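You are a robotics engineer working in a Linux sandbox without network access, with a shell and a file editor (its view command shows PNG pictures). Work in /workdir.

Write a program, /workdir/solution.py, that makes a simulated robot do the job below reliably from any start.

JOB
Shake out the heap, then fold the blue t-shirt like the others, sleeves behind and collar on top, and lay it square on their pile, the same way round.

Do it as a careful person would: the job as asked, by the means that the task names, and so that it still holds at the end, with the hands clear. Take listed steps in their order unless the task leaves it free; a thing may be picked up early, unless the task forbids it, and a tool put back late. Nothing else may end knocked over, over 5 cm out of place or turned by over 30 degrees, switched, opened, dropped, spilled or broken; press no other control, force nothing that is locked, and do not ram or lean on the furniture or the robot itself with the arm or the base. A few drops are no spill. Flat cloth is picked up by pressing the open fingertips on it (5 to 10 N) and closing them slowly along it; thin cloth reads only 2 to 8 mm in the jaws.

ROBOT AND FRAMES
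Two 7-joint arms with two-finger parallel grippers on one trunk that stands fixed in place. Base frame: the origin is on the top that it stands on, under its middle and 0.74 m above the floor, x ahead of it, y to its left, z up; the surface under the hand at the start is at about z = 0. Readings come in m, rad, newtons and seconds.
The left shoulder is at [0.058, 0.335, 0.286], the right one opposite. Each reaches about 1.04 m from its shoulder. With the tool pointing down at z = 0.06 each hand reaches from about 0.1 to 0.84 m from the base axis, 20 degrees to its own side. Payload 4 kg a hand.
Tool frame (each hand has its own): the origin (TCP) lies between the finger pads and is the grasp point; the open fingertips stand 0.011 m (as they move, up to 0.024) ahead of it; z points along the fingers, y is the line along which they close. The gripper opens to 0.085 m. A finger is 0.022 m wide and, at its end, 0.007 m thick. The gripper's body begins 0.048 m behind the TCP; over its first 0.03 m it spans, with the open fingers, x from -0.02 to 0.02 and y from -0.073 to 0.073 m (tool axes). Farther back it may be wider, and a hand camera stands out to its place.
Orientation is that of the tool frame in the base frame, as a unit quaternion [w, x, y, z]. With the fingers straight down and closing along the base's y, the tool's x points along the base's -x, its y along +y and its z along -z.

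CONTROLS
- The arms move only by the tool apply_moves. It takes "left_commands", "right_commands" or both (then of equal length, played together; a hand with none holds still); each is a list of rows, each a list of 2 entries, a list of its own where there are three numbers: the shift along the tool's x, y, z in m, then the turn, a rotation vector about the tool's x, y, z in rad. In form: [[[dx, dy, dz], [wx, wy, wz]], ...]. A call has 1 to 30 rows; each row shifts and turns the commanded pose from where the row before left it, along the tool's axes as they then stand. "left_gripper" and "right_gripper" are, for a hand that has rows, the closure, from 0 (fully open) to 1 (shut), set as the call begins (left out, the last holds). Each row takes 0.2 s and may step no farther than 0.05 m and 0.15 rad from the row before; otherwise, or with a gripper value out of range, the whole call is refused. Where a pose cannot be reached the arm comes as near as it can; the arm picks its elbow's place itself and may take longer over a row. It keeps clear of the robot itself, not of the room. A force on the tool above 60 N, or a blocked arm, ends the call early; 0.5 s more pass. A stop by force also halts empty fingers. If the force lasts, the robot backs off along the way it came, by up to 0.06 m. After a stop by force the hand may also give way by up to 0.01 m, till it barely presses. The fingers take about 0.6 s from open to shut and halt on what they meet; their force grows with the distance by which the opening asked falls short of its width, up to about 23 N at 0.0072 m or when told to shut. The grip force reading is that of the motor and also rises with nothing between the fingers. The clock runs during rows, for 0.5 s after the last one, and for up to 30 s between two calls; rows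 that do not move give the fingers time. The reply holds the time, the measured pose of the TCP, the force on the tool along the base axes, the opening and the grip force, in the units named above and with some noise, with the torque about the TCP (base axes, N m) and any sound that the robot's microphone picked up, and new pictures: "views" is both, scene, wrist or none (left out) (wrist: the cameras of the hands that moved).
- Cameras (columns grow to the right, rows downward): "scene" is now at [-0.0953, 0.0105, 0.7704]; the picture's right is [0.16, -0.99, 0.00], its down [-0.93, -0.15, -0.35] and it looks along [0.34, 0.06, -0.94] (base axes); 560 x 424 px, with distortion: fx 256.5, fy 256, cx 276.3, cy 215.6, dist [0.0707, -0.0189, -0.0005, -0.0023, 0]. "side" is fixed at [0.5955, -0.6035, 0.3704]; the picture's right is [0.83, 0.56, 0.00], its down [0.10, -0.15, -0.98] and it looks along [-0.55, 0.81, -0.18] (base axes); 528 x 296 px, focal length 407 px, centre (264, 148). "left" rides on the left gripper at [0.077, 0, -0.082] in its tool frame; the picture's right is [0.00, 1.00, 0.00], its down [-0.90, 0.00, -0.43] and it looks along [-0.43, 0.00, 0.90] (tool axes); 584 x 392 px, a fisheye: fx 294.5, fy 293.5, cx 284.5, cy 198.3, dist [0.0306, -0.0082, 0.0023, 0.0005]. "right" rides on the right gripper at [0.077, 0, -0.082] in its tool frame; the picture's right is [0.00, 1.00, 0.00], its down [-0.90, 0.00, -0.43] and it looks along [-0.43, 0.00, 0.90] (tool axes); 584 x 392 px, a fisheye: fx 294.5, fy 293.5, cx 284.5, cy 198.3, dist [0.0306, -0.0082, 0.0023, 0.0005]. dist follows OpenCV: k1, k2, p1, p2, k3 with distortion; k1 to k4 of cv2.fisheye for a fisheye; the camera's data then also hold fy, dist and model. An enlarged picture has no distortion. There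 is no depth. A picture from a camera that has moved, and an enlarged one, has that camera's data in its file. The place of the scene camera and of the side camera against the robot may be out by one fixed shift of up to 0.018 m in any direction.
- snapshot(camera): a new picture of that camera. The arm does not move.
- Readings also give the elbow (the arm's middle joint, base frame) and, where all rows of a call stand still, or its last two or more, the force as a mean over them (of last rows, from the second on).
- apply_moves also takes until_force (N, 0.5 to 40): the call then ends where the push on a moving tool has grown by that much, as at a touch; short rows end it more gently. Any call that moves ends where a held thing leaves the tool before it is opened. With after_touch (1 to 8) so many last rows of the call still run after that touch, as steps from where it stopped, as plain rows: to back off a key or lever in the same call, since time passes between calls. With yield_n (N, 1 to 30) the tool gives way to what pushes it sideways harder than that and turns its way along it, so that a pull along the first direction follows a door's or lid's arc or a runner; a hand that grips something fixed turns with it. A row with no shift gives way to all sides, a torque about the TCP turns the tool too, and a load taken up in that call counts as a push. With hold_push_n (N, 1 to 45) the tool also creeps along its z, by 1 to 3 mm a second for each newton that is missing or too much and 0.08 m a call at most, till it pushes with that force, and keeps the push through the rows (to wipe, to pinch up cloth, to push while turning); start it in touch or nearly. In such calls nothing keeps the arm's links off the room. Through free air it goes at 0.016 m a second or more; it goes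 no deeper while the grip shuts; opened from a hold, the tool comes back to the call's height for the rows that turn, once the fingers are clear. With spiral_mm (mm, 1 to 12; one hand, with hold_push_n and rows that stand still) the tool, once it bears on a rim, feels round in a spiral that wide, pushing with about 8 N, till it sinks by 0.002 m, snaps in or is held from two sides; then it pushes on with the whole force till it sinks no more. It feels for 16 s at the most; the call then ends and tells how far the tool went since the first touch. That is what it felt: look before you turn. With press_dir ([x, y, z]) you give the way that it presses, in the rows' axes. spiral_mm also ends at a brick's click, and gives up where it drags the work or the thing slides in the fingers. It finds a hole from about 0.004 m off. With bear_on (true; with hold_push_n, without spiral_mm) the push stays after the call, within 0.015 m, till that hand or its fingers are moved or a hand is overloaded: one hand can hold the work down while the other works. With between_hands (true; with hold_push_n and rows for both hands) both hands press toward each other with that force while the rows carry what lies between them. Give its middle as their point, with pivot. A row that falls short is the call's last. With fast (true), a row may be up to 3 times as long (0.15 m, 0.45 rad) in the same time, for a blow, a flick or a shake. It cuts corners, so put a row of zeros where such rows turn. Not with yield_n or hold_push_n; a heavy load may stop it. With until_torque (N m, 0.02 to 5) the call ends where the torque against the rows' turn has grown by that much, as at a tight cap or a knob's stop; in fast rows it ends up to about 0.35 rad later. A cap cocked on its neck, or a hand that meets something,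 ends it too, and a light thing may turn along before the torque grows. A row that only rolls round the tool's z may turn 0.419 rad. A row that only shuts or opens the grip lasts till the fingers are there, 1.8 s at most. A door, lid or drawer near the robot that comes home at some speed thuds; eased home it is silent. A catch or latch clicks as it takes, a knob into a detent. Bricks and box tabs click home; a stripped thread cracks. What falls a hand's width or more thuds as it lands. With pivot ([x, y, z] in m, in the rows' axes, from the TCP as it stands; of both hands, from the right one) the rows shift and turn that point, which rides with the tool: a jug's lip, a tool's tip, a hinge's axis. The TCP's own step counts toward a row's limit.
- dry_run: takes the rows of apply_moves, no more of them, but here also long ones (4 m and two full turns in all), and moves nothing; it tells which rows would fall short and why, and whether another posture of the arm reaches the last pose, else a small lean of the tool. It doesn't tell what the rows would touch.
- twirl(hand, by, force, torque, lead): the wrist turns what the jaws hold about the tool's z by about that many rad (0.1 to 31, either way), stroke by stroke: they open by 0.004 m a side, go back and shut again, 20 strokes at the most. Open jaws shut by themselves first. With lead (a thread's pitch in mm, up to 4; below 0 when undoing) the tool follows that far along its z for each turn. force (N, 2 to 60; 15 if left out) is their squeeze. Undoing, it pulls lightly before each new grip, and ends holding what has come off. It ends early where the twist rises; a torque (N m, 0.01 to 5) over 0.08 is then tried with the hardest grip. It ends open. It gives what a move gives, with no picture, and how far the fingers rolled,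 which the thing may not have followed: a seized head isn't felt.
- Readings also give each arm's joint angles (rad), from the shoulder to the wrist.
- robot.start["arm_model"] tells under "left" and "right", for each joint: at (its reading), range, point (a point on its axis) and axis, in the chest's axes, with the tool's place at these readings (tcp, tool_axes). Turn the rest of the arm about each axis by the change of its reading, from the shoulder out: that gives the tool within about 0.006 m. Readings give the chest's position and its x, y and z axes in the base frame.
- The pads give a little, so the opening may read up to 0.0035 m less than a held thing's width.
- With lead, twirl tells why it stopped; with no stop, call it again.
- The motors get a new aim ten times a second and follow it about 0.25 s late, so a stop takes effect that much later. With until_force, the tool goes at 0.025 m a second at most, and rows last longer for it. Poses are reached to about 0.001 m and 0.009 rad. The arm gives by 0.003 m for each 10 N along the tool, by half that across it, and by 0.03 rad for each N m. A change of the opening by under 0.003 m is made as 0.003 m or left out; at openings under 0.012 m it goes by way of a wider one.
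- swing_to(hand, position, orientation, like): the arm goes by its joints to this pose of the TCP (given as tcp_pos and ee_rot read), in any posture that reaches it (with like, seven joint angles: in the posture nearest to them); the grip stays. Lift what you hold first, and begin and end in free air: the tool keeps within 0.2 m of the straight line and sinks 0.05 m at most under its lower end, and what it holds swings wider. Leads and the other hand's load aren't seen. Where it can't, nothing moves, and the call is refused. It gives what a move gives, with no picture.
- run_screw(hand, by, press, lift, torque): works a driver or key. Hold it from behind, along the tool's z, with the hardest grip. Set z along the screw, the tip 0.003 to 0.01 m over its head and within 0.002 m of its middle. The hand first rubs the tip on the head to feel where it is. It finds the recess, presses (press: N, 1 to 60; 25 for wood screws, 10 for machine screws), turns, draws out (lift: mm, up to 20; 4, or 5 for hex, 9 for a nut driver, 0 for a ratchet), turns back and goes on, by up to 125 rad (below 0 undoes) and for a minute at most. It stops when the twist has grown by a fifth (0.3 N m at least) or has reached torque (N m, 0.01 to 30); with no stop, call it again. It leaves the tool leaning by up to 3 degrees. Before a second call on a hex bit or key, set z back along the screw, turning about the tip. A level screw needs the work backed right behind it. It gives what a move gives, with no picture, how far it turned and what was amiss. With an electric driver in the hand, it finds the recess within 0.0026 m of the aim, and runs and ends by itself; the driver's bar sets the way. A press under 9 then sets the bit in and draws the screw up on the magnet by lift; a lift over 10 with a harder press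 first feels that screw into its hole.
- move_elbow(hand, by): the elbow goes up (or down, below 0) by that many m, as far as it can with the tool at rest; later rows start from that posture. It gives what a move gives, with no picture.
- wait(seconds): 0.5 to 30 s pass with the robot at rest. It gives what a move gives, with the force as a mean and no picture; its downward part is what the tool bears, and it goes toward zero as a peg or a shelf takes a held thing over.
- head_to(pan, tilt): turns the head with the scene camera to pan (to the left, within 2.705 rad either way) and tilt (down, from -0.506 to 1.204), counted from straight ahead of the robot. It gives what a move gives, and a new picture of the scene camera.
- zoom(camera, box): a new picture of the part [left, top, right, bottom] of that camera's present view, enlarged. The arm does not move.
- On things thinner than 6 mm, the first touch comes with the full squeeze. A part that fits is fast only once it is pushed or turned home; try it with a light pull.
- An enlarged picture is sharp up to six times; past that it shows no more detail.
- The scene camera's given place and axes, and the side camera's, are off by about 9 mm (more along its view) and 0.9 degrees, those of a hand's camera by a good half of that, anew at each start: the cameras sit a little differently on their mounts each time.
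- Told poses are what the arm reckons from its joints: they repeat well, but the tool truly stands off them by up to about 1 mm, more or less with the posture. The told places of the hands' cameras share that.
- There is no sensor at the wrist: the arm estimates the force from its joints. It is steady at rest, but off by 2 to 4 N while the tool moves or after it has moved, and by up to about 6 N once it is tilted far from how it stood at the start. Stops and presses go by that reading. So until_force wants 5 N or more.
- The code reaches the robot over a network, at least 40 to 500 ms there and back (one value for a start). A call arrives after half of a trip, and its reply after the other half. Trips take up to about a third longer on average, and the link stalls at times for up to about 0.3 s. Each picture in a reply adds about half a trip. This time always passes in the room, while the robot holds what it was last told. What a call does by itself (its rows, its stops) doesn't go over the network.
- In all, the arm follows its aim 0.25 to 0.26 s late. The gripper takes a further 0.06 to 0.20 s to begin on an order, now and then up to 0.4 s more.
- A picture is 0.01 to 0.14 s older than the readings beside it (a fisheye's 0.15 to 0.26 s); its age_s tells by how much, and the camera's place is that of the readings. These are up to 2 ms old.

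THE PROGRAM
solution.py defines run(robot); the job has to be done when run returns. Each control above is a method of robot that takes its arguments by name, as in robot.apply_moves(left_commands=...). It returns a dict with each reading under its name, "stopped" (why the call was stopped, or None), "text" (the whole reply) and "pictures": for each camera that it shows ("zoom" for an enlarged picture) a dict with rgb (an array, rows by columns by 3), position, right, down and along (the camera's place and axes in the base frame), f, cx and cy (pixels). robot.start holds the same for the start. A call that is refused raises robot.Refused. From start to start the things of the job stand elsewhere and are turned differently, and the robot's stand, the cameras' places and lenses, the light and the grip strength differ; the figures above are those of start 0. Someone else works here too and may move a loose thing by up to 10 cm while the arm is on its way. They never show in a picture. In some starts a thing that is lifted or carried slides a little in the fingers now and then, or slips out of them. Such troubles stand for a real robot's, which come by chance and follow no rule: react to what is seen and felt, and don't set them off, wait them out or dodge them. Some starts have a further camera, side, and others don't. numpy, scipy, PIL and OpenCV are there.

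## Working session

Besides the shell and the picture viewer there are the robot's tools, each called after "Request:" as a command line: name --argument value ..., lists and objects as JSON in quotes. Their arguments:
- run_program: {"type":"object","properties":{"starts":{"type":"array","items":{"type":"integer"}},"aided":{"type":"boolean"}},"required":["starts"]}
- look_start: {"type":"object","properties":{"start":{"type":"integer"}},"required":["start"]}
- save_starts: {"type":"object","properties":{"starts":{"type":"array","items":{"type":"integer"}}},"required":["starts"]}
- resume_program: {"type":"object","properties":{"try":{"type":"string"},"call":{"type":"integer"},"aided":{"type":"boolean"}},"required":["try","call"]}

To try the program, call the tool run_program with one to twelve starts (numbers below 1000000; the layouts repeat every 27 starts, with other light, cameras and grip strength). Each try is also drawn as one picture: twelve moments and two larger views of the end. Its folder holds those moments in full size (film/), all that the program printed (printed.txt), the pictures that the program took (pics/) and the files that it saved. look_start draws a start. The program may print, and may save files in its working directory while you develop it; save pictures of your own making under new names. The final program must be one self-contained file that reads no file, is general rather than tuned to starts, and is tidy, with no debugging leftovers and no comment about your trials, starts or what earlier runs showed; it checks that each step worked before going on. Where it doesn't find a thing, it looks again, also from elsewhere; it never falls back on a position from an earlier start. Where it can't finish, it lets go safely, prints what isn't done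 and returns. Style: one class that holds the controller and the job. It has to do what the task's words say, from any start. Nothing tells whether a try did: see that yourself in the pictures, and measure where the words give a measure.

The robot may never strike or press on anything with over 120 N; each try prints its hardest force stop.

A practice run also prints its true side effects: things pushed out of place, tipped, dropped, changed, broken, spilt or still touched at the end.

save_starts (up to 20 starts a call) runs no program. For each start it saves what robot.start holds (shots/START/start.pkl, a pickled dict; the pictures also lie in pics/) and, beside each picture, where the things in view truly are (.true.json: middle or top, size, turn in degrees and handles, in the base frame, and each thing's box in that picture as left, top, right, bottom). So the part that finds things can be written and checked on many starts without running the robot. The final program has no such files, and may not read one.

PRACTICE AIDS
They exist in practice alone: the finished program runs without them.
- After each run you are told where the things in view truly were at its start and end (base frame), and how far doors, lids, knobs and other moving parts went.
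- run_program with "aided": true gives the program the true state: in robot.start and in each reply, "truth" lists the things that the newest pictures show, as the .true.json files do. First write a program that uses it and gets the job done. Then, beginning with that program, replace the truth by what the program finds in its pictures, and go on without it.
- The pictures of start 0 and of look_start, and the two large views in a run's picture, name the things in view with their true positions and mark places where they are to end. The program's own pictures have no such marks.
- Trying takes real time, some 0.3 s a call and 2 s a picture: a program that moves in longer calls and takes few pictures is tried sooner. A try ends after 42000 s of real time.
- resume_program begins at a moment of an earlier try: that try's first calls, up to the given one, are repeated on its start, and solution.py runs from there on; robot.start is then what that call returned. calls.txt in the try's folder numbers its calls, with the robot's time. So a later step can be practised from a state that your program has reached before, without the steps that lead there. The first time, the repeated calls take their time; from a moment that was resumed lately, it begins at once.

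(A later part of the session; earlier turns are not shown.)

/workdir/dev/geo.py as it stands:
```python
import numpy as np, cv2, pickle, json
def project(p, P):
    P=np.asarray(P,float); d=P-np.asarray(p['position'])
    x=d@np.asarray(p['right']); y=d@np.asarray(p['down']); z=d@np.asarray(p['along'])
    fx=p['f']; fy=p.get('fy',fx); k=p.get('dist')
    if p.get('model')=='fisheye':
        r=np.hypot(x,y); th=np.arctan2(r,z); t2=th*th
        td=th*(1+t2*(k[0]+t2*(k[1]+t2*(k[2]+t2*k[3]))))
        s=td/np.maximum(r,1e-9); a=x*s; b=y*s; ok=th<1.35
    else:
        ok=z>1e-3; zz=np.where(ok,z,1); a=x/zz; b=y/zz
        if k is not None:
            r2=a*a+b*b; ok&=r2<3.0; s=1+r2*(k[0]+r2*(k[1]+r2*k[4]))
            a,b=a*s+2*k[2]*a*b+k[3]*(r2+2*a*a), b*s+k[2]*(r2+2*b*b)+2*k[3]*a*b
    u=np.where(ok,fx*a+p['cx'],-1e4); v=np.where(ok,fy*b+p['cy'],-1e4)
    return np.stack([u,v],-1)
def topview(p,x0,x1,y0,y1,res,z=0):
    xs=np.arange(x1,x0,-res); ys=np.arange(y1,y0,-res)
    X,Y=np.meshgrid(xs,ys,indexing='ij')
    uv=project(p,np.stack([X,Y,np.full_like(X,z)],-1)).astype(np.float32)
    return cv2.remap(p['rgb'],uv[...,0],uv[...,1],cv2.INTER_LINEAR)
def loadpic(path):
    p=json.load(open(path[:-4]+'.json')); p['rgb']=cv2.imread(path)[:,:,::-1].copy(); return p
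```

View /workdir/pics/t.png

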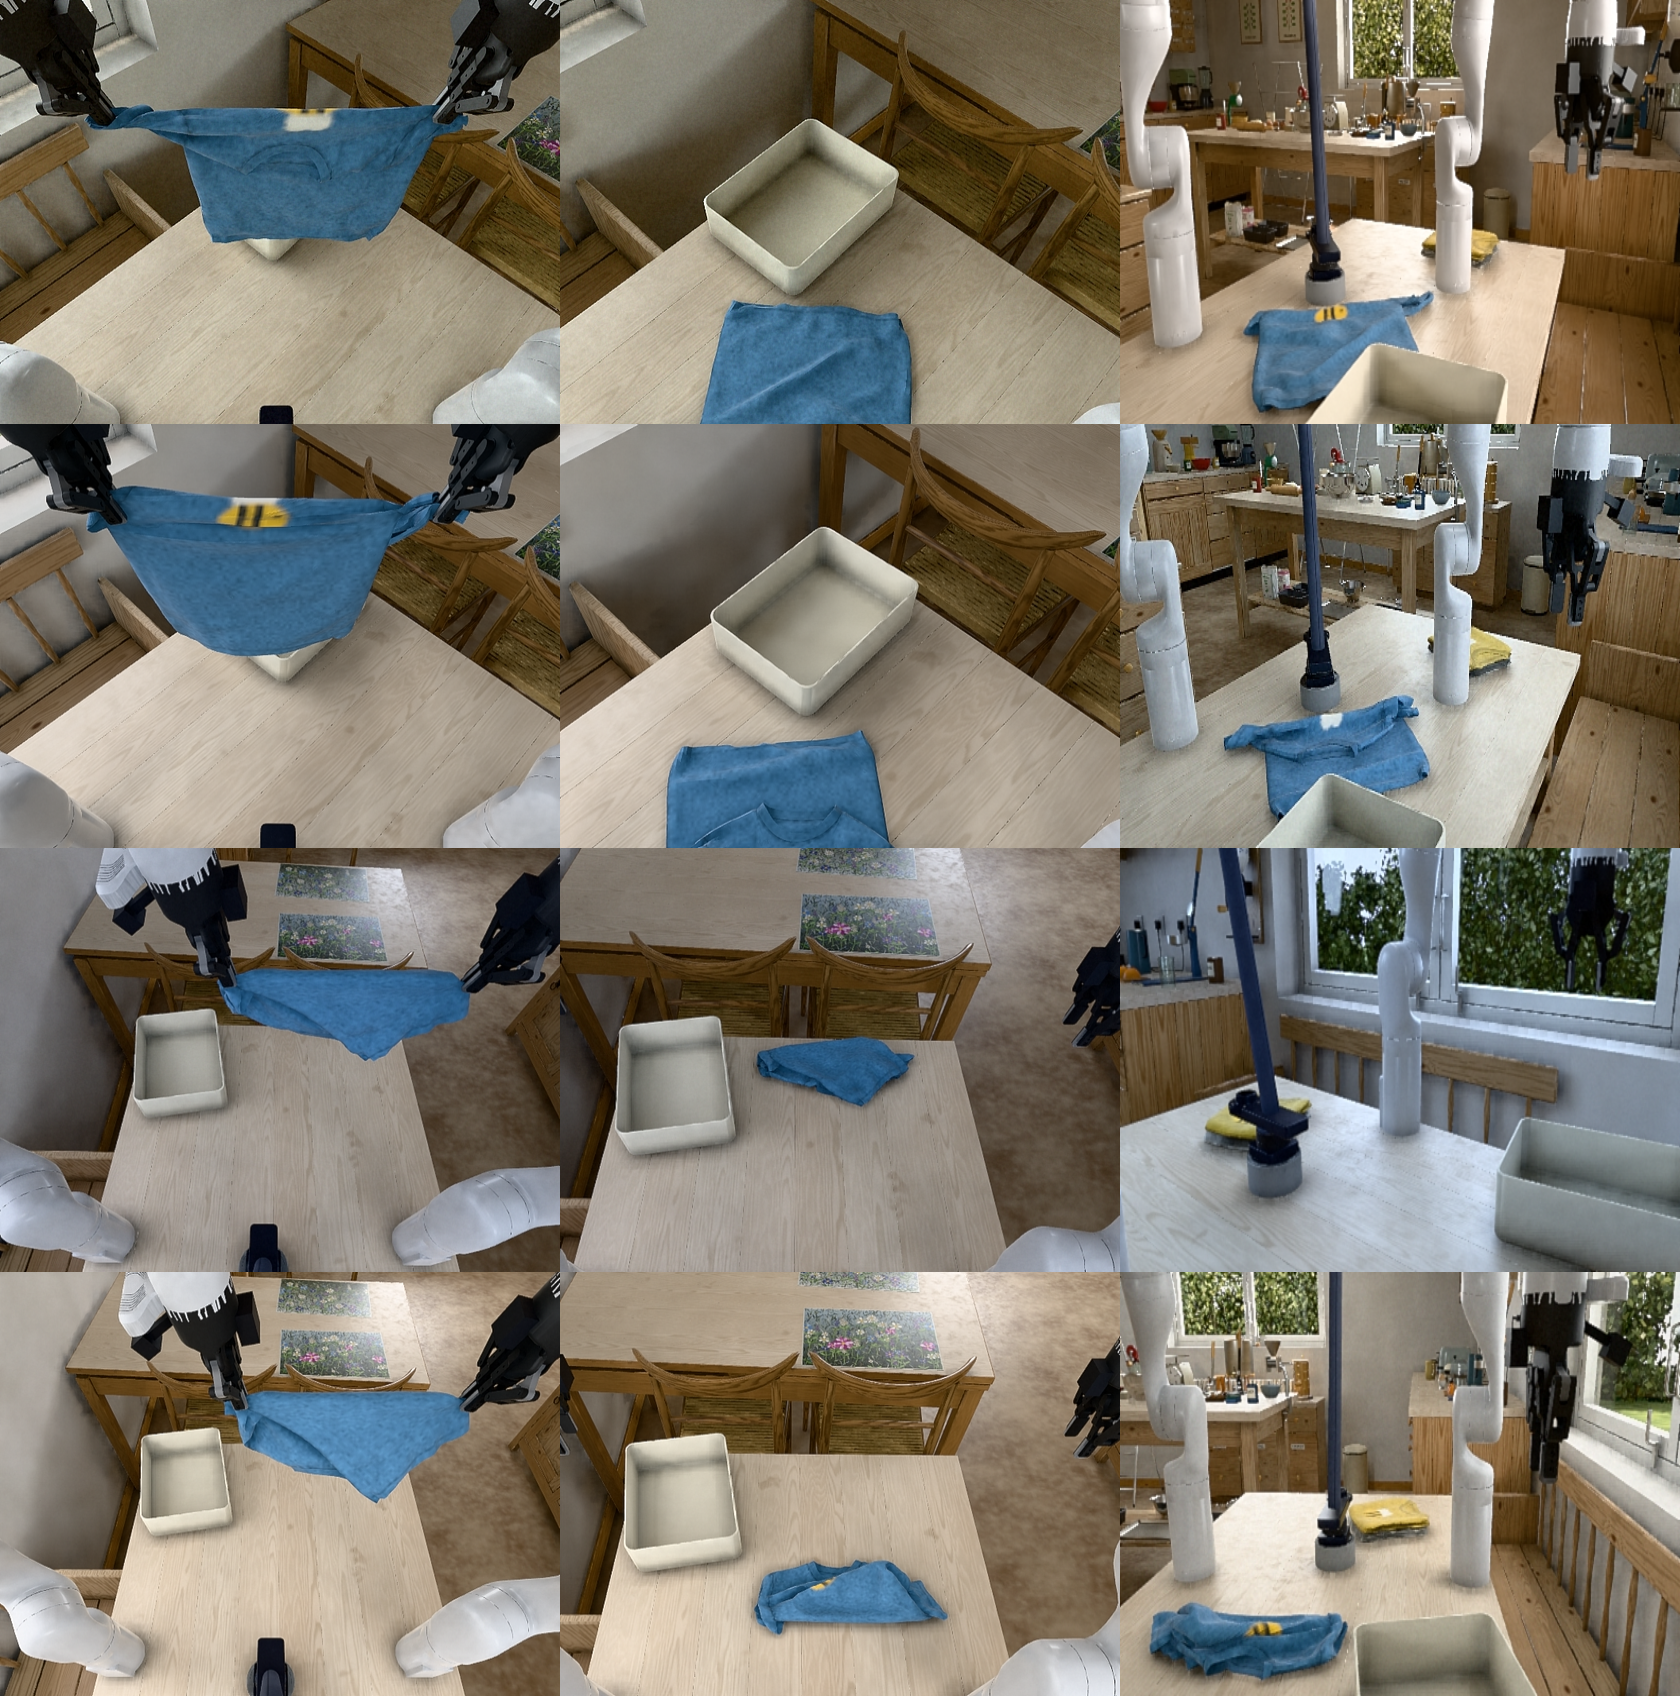

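```bash
cd /workdir/dev; python3 - <<'E'
from geo import *
def grid(im,x1,y1,res,st=0.05):
    for k in np.arange(-1,1.01,st):
        r=int(round((x1-k)/res)); c=int(round((y1-k)/res))
        cv2.line(im,(0,r),(2000,r),(0,0,255) if abs(k)<.01 else (90,90,90),1); cv2.line(im,(c,0),(c,2000),(0,0,255) if abs(k)<.01 else (90,90,90),1)
    return im
ims=[]
for f in ('005_start1/pics/016_scene.png','005_start4/pics/017_scene.png'):
    p=loadpic('/workdir/runs/'+f)
    ims.append(grid(topview(p,0.0,0.45,-0.3,0.3,0.001)[:450,:600,::-1].copy(),0.45,0.3,0.001))
a=np.hstack(ims); ims=[]
for f,c in (('004_start0/pics/001_scene.png',(-0.15,0.42)),('004_start24/pics/001_scene.png',(-0.1,0.18)),('004_start19/pics/001_scene.png',(-0.22,0.1))):
    p=loadpic('/workdir/runs/'+f)
    ims.append(grid(topview(p,c[0]-.2,c[0]+.2,c[1]-.2,c[1]+.2,0.001,0.03)[:400,:400,::-1].copy(),c[0]+.2,c[1]+.2,0.001))
    t=topview(p,c[0]-.2,c[0]+.2,c[1]-.2,c[1]+.2,0.001,0.03); hsv=cv2.cvtColor(t,cv2.COLOR_RGB2HSV); m=((hsv[...,1]>130)&(hsv[...,0]>18)&(hsv[...,0]<35)).astype(np.uint8)
    cn=max(cv2.findContours(m,0,1)[0],key=cv2.contourArea); print(cv2.minAreaRect(cn))
cv2.imwrite('/workdir/pics/t.png',np.vstack([a,np.hstack(ims)]))
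E
```

```text
((192.1878662109375, 202.7137451171875), (219.1187286376953, 188.93580627441406), 75.25643920898438)
((198.43014526367188, 192.13558959960938), (217.5345916748047, 183.3013458251953), 65.30844116210938)
((186.0178680419922, 209.54248046875), (178.40353393554688, 220.5196533203125), 67.21759033203125)
```

View /workdir/pics/t.png

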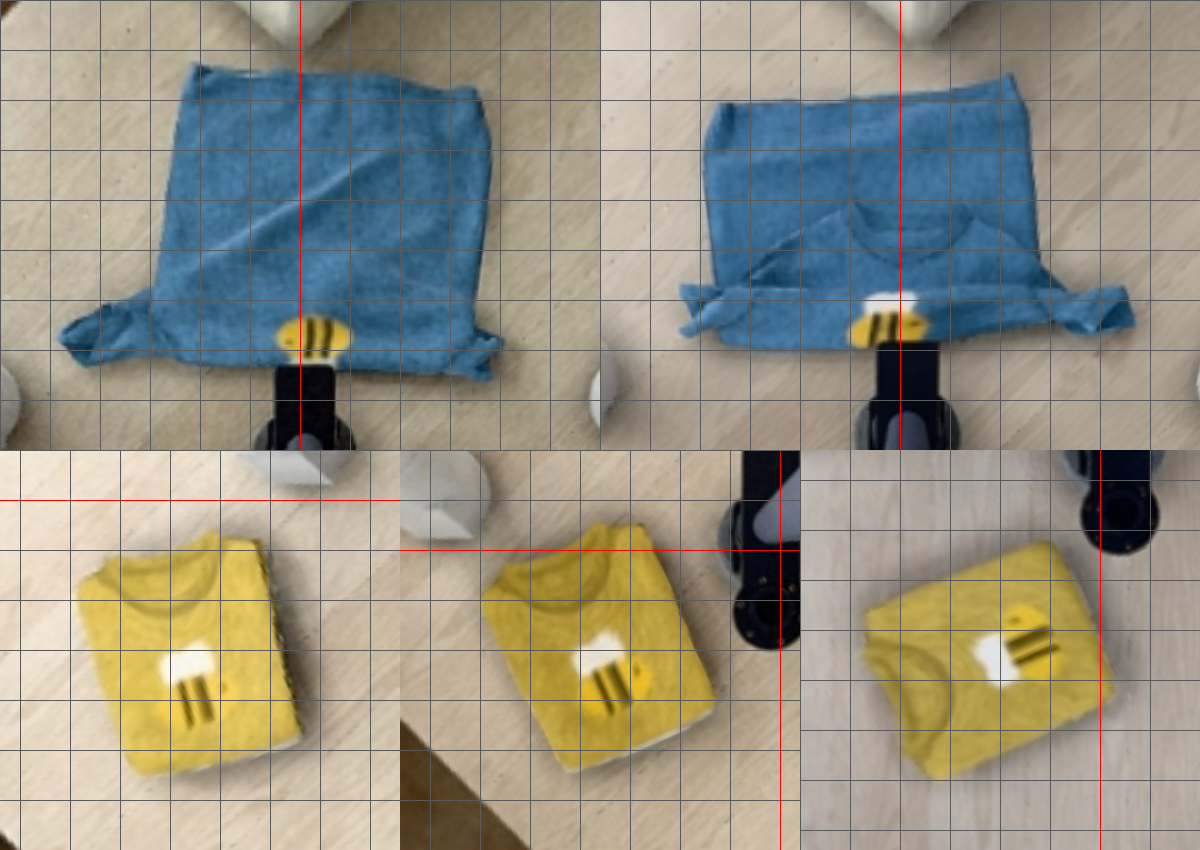

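```bash
cd /workdir/dev; cat > layouts.py <<'E'
import json, numpy as np
def R2(a): return np.array([[np.cos(a),-np.sin(a)],[np.sin(a),np.cos(a)]])
def layout(i):
    t=json.load(open(f'/workdir/shots/{i%27}/pics/000_scene.true.json'))['things']
    sh=[a for a in t if 'shirt' in a['name']][0]; b=[a for a in t if 'basin' in a['name']][0]
    ang=0 if i%27==19 else -np.pi/4
    c=np.array(sh['centre'][:2]); varB=sh['neck'][0]>c[0]
    cen=c-R2(ang)@(np.array([0.145,0.048]) if varB else np.array([0.135,0.032]))
    return dict(table=(cen,ang,(0.6,0.4)),basin=(np.array(b['centre'][:2]),np.radians(b['yaw']),(0.1475,0.1125)),heap=c,varB=varB,truth=t)
def sdbox(P,c,a,h,r=0):
    q=np.abs((P-c)@R2(a))-np.array(h)+r
    return np.linalg.norm(np.maximum(q,0),axis=-1)+np.minimum(q.max(-1),0)-r
E
python3 - <<'E'
from layouts import *
import cv2
half=[(0.155,0),(0.155,0.12),(0.155,0.23),(0.23,0.30),(0.15,0.38),(0.062,0.42)]
T=np.array(half+[(-x,y) for x,y in half[::-1]]); T=np.c_[T[:,1]-0.21,T[:,0]]
def dense(P,s=0.02):
    o=[]
    for a,b in zip(P,np.roll(P,-1,0)):
        n=int(np.linalg.norm(b-a)/s)+1; o+=[a+(b-a)*k/n for k in range(n)]
    return np.array(o)
D=np.vstack([dense(T),dense(T*0.7,0.04),dense(T*.35,.04)])
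slv=np.clip(np.abs(D[:,1])-0.155,0,1)
ims=[]
for i in [0,2,1,4,11,15,13,3,6,16,5,7,24,19,26,25]:
    L=layout(i); g=np.stack(np.meshgrid(np.arange(0.1,0.6,0.01),np.arange(-0.4,0.4,0.01),indexing='ij'),-1).reshape(-1,2)
    res=[]
    for a in np.radians(np.arange(0,360,10)):
        P=g[:,None]+D@R2(a).T
        d=np.minimum.reduce([-sdbox(P,*L['table'])+0.5*slv,sdbox(P,L['basin'][0],L['basin'][1],(0.14,0.105),0.03),sdbox(P,np.zeros(2),0,(0.075,0.045),0.03),np.linalg.norm(P-[.06,.33],axis=-1)-.048,np.linalg.norm(P-[.06,-.33],axis=-1)-.048]).min(1)
        k=d.argmax(); res.append((d[k],a,g[k]))
    print('%2d'%i,' '.join('%3d'%round(r[0]*100) for r in res))
    im=np.full((400,400,3),255,np.uint8); px=lambda P:np.int32(np.c_[200-P[:,1]*300,280-P[:,0]*300])
    for c,a,h in (L['table'],L['basin'],(np.zeros(2),0,(.085,.04)),(np.array([.06,.33]),0,(.04,.04)),(np.array([.06,-.33]),0,(.04,.04))):
        cv2.polylines(im,[px(c+np.array([[1,1],[1,-1],[-1,-1],[-1,1]])*h@R2(a).T)],True,(0,0,0),1)
    r=max(res,key=lambda r:r[0]); cv2.polylines(im,[px(r[2]+T@R2(r[1]).T)],True,(255,0,0),2)
    r=max([r for r in res if abs(np.sin(r[1]))>0.9],key=lambda r:r[0]); cv2.polylines(im,[px(r[2]+T@R2(r[1]).T)],True,(0,0,255),1)
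    cv2.putText(im,str(i),(10,30),0,1,(0,0,255),2); ims.append(im)
print('  ',' '.join('%3d'%a for a in range(0,360,10)))
cv2.imwrite('/workdir/pics/t.png',np.vstack([np.hstack(ims[4*r:4*r+4]) for r in range(4)]))
E
```

```text
 0  -1  -1   0   0   1   1   1   0  -1  -1  -1  -1  -1  -1   0  -1  -1  -1  -1  -1  -1  -1   1   1   0  -1  -1  -1  -1  -1  -1   0   0   0  -1  -1
 2  -1  -1  -1   0   0   0   0  -1  -1  -1  -1  -1  -1  -1   0  -1  -1  -1  -1  -1  -1  -1   0   1   0  -1  -2  -1  -1  -1  -1   0   0  -1  -1  -1
 1  -1   0   1   1   1   2   1   1   1   2   1   2   2   3   2   1  -1  -1  -1  -1   0   0   1   2   1   0   1   2   2   2   3   4   2   1   0   0
 4  -1   0   0   0   1   2   1   0   0   1   0   0   1   2   1   0  -1  -1  -1  -1  -1  -1   1   2   1   0   0   1   0   2   3   2   1   0   0  -1
11  -2  -2  -1  -1  -1  -1  -1  -1  -1  -1  -2  -1  -1   1   0  -1  -1  -1  -1  -1  -1  -1   0  -1  -1  -1  -1  -1  -1  -1   1   0  -1  -1  -1  -1
15  -2  -2  -1  -1  -1  -1  -1  -1  -1  -1  -2  -1  -1   1   1  -1  -1  -1  -1  -1  -1  -1  -1  -1  -1  -1  -1  -1  -1  -1   1   1   0  -1  -1  -1
13  -1  -1  -1  -1  -1  -1  -1  -1  -1  -2  -1  -1  -1   0  -1  -1  -1  -1  -1  -1  -1  -1  -1   0  -1  -1  -1  -1  -1  -1  -1   0  -1  -1  -1  -1
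 3  -1  -1  -1  -1  -1   0   1   1   0  -1  -1  -1  -1   0  -1  -1  -1  -1  -1  -1  -1  -1  -1   0   1   0  -1  -1  -1  -1   0   0  -1  -1  -1  -1
 6  -1  -1  -1  -1  -1  -1   0   1  -1  -1  -1  -1  -1   0  -1  -1  -1  -1  -1  -1  -1  -1  -1   0   0  -1  -1  -1  -1  -1  -1  -1  -1  -1  -1  -1
16  -1  -1  -1  -1  -1   0   0   1   1   0   0   1   1   0  -1  -1  -1  -1  -1  -1  -1  -1  -1   0   1   1   1  -1   0   1   2   2   1  -1  -1  -1
 5   0   0  -1  -1   0   2   2   3   3   3   2   3   3   1   1   0  -1  -1  -1  -1  -1   0   1   1   2   3   3   1   3   3   2   2   1   0  -1  -1
 7   0   0   0   0   1   2   4   4   2   2   3   2   2   1   2   1   1   0  -1  -1   0   1   2   2   4   3   2   2   2   1   1   1   1   1   1   1
24   1   1   1   1   2   3   4   6   4   3   4   4   3   2   3   2   1   1   0   0   1   2   3   3   4   5   3   3   4   3   3   3   2   2   2   2
19   5   4   4   4   4   4   5   4   4   5   4   3   2   2   3   4   6   8   8   7   5   3   3   3   5   5   5   5   4   3   3   4   6   7   7   6
26  -1  -1  -1  -1   0   0   1   1   1   0  -1   0  -1   0  -1  -1  -1  -1  -1  -1  -1  -1  -1   0   1   1  -1  -1  -1   0   0   0  -1  -1  -1  -1
25  -2  -2  -1  -1  -1  -1  -1  -1  -1  -1  -2  -1  -1   1   1  -1  -1  -1  -1  -1  -1  -1   0  -1  -1  -1  -1  -1  -1  -1   1   1  -1  -1  -1  -1
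     0  10  20  30  40  50  60  70  80  90 100 110 120 130 140 150 160 170 180 190 200 210 220 230 240 250 260 270 280 290 300 310 320 330 340 350
```

View /workdir/pics/t.png

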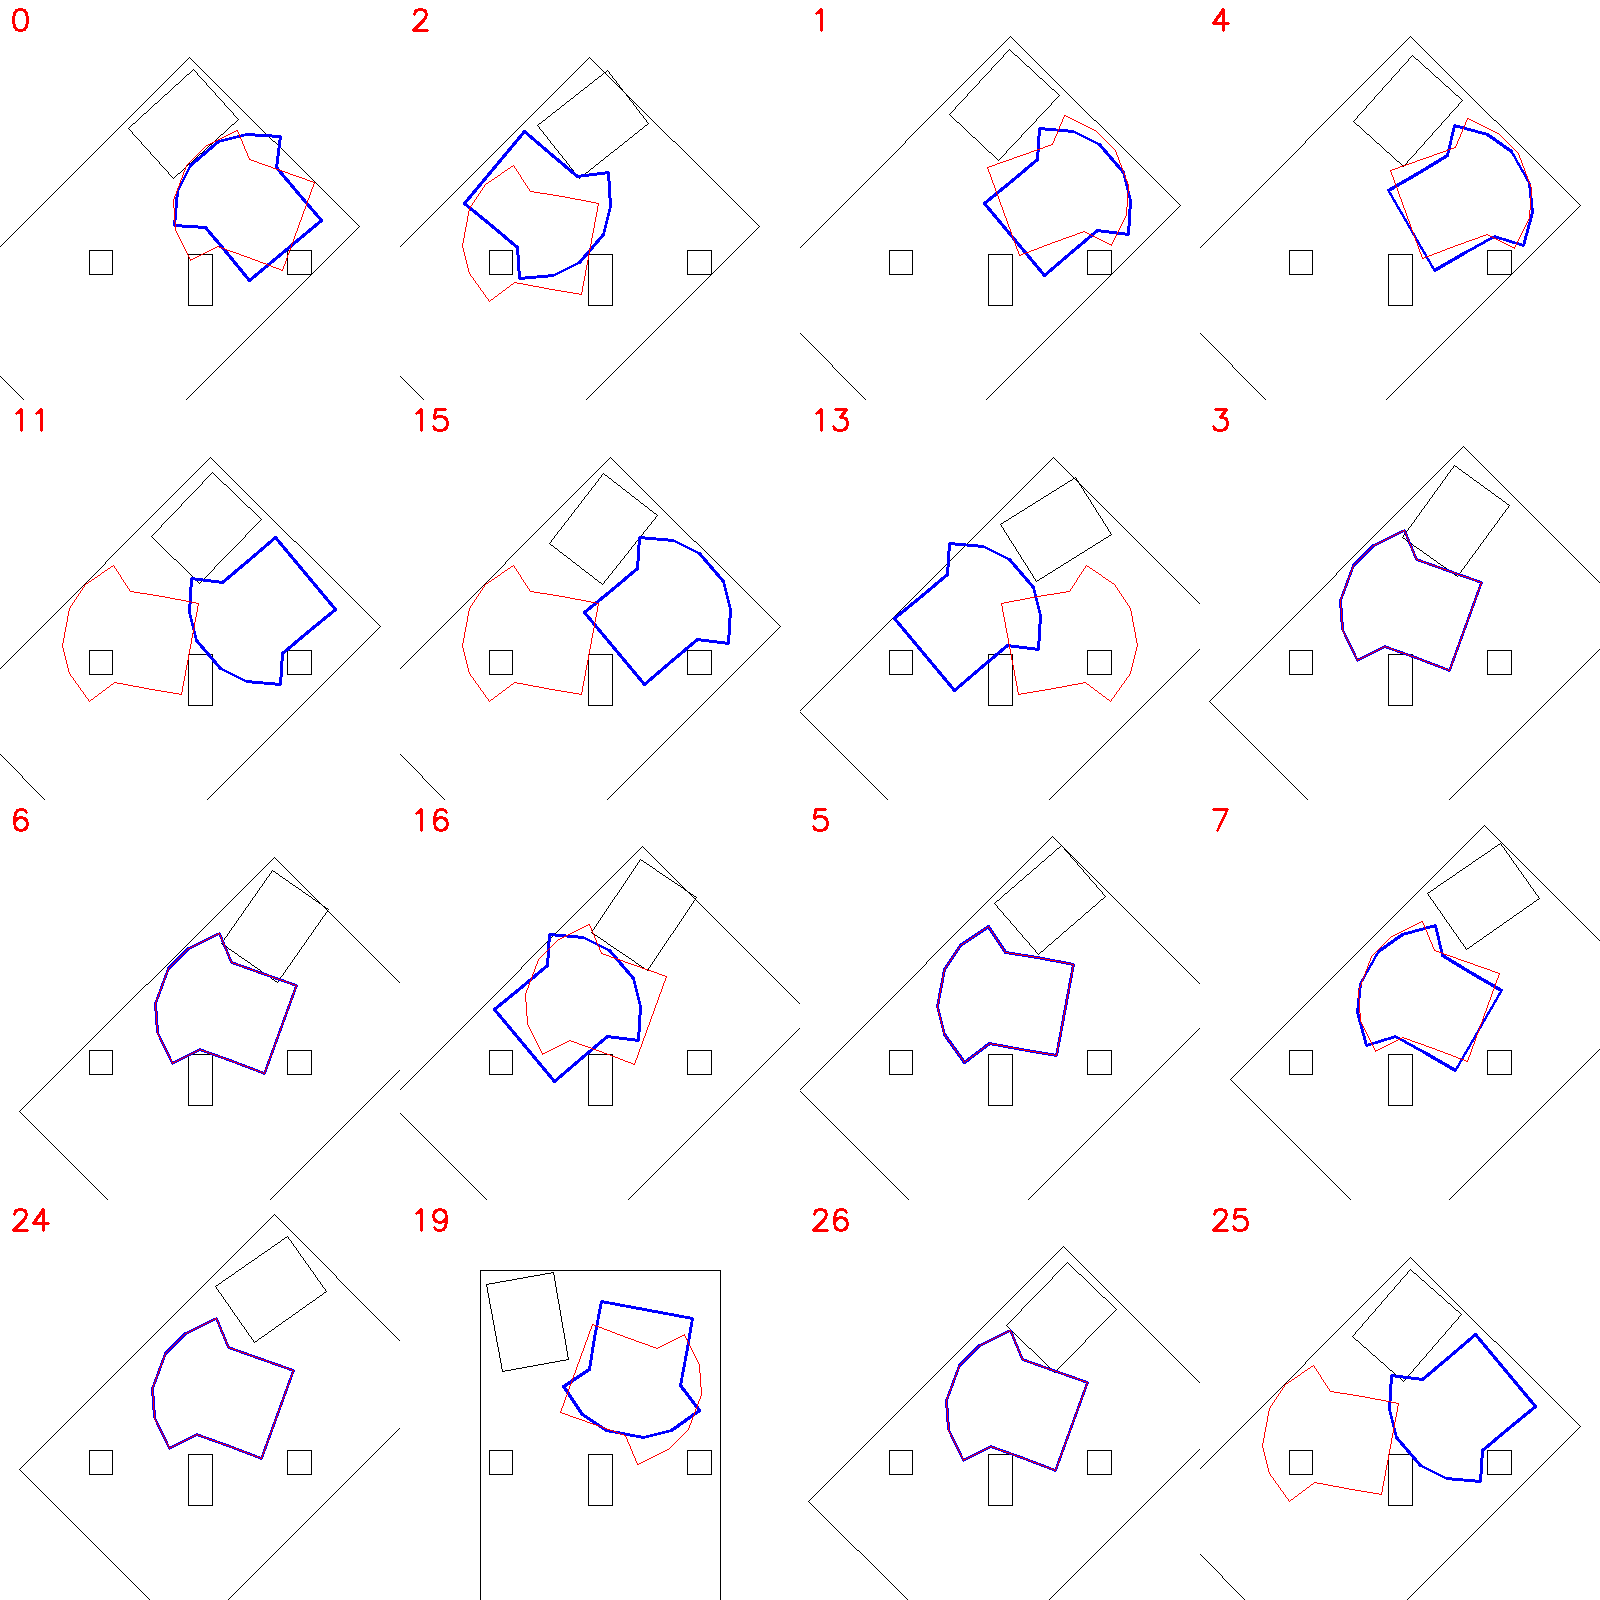

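```bash
cd /workdir/dev; python3 - <<'E'
from layouts import *
half=[(0.155,0),(0.155,0.12),(0.155,0.23),(0.23,0.30),(0.15,0.38),(0.062,0.42)]
T=np.array(half+[(-x,y) for x,y in half[::-1]]); T=np.c_[T[:,1]-0.21,T[:,0]]
def dense(P,s=0.02):
    o=[]
    for a,b in zip(P,np.roll(P,-1,0)):
        n=int(np.linalg.norm(b-a)/s)+1; o+=[a+(b-a)*k/n for k in range(n)]
    return np.array(o)
D=np.vstack([dense(T),dense(T*0.7,0.04),dense(T*.35,.04)])
slv=np.clip(np.abs(D[:,1])-0.155,0,1)
print('  ',' '.join('%3d'%a for a in range(0,360,15)))
for i in [0,1,11,13,3,6,16,5,7,24,19]:
    L=layout(i); g=np.stack(np.meshgrid(np.arange(0.2,0.6,0.01),np.arange(-0.4,0.4,0.01),indexing='ij'),-1).reshape(-1,2)
    res=[]
    for a in np.radians(np.arange(0,360,15)):
        P=g[:,None]+D@R2(a).T
        d=np.minimum.reduce([-sdbox(P,*L['table']),sdbox(P,np.zeros(2),0,(0.075,0.045),0.03),np.linalg.norm(P-[.06,.33],axis=-1)-.048,np.linalg.norm(P-[.06,-.33],axis=-1)-.048]).min(1)
        k=d.argmax(); res.append((d[k],a,g[k]))
    r=max(res,key=lambda r:r[0])
    print('%2d'%i,' '.join('%3d'%round(r[0]*100) for r in res),r[2].round(2))
E
```

```text
     0  15  30  45  60  75  90 105 120 135 150 165 180 195 210 225 240 255 270 285 300 315 330 345
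 0   6   5   4   4   6   6   7   5   3   5   5   4   4   4   5   5   4   2   5   7   8   4   3   4 [0.33 0.05]
 1   8   7   6   7  11  10   8   5   6   8   8   7   7   7   8   8   6   7  10   9   9   7   7   8 [ 0.36 -0.05]
11   6   4   3   4   8   7   5   2   4   5   5   4   4   4   5   5   3   5   7   6   6   4   4   5 [ 0.33 -0.05]
13   4   5   6   6   5   4   5   5   6   5   5   4   4   4   5   6   4   3   3   4   6   8   6   4 [ 0.32 -0.19]
 3   5   6   6   6   5   6   7   7   6   5   6   5   4   5   6   7   5   4   4   6   9   8   6   4 [ 0.34 -0.22]
 6   4   4   4   3   4   4   5   5   4   4   4   3   2   3   4   5   3   2   3   5   8   5   3   3 [ 0.33 -0.24]
16   6   5   7   8   7   6   5   6   6   7   7   6   6   6   7   7   7   6   5   6   7   8   8   6 [ 0.34 -0.12]
 5   7   7   9   8   7   7   7   8   8   7   8   7   6   7   8   8   7   6   6   7   8  10   8   6 [ 0.36 -0.19]
 7   8   8   8   7   9   9  10   8   6   8   8   7   6   7   9   8   7   6   7  10  11   8   6   7 [ 0.39 -0.27]
24  10  10  10   9  10  10  11  10   8  10  10   9   8   9  10  11   9   7   9  11  13  10   8   8 [ 0.4  -0.24]
19  10   9   9   8  10  10  12  10   8   7   7   9  10   9   7   7   8  10  12  10  10   8   9   9 [0.35 0.06]
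```

```bash
cd /workdir/dev; python3 - <<'E'
from geo import *
rows=[]
for run,fs in (('003_start1',['003_scene','004_right','001_right']),('005_start19',['018_zoom','017_right','017_left'])):
    ims=[]
    for f in fs:
        p=loadpic(f'/workdir/runs/{run}/pics/{f}.png')
        t=topview(p,0.0,0.8,-0.45,0.35,0.0015)
        g=np.log(t.astype(np.float32).mean(2)+5); h=cv2.GaussianBlur(g,(0,0),1.2)-cv2.GaussianBlur(g,(0,0),6)
        ims.append(np.clip(128+h*3000,0,255).astype(np.uint8))
    rows.append(np.hstack(ims))
cv2.imwrite('/workdir/pics/t.png',np.vstack(rows))
print(open('/workdir/runs/005_start19/pics/018_zoom.json').read())
E
```

```text
{"position": [-0.0782, 0.0001, 0.7826], "right": [0.0011, -1.0, 0.0], "down": [-0.867, -0.0009, -0.4983], "along": [0.4983, 0.0005, -0.867], "f": 419.3, "cx": 233.9, "cy": 305.9, "age_s": 0.036}
```

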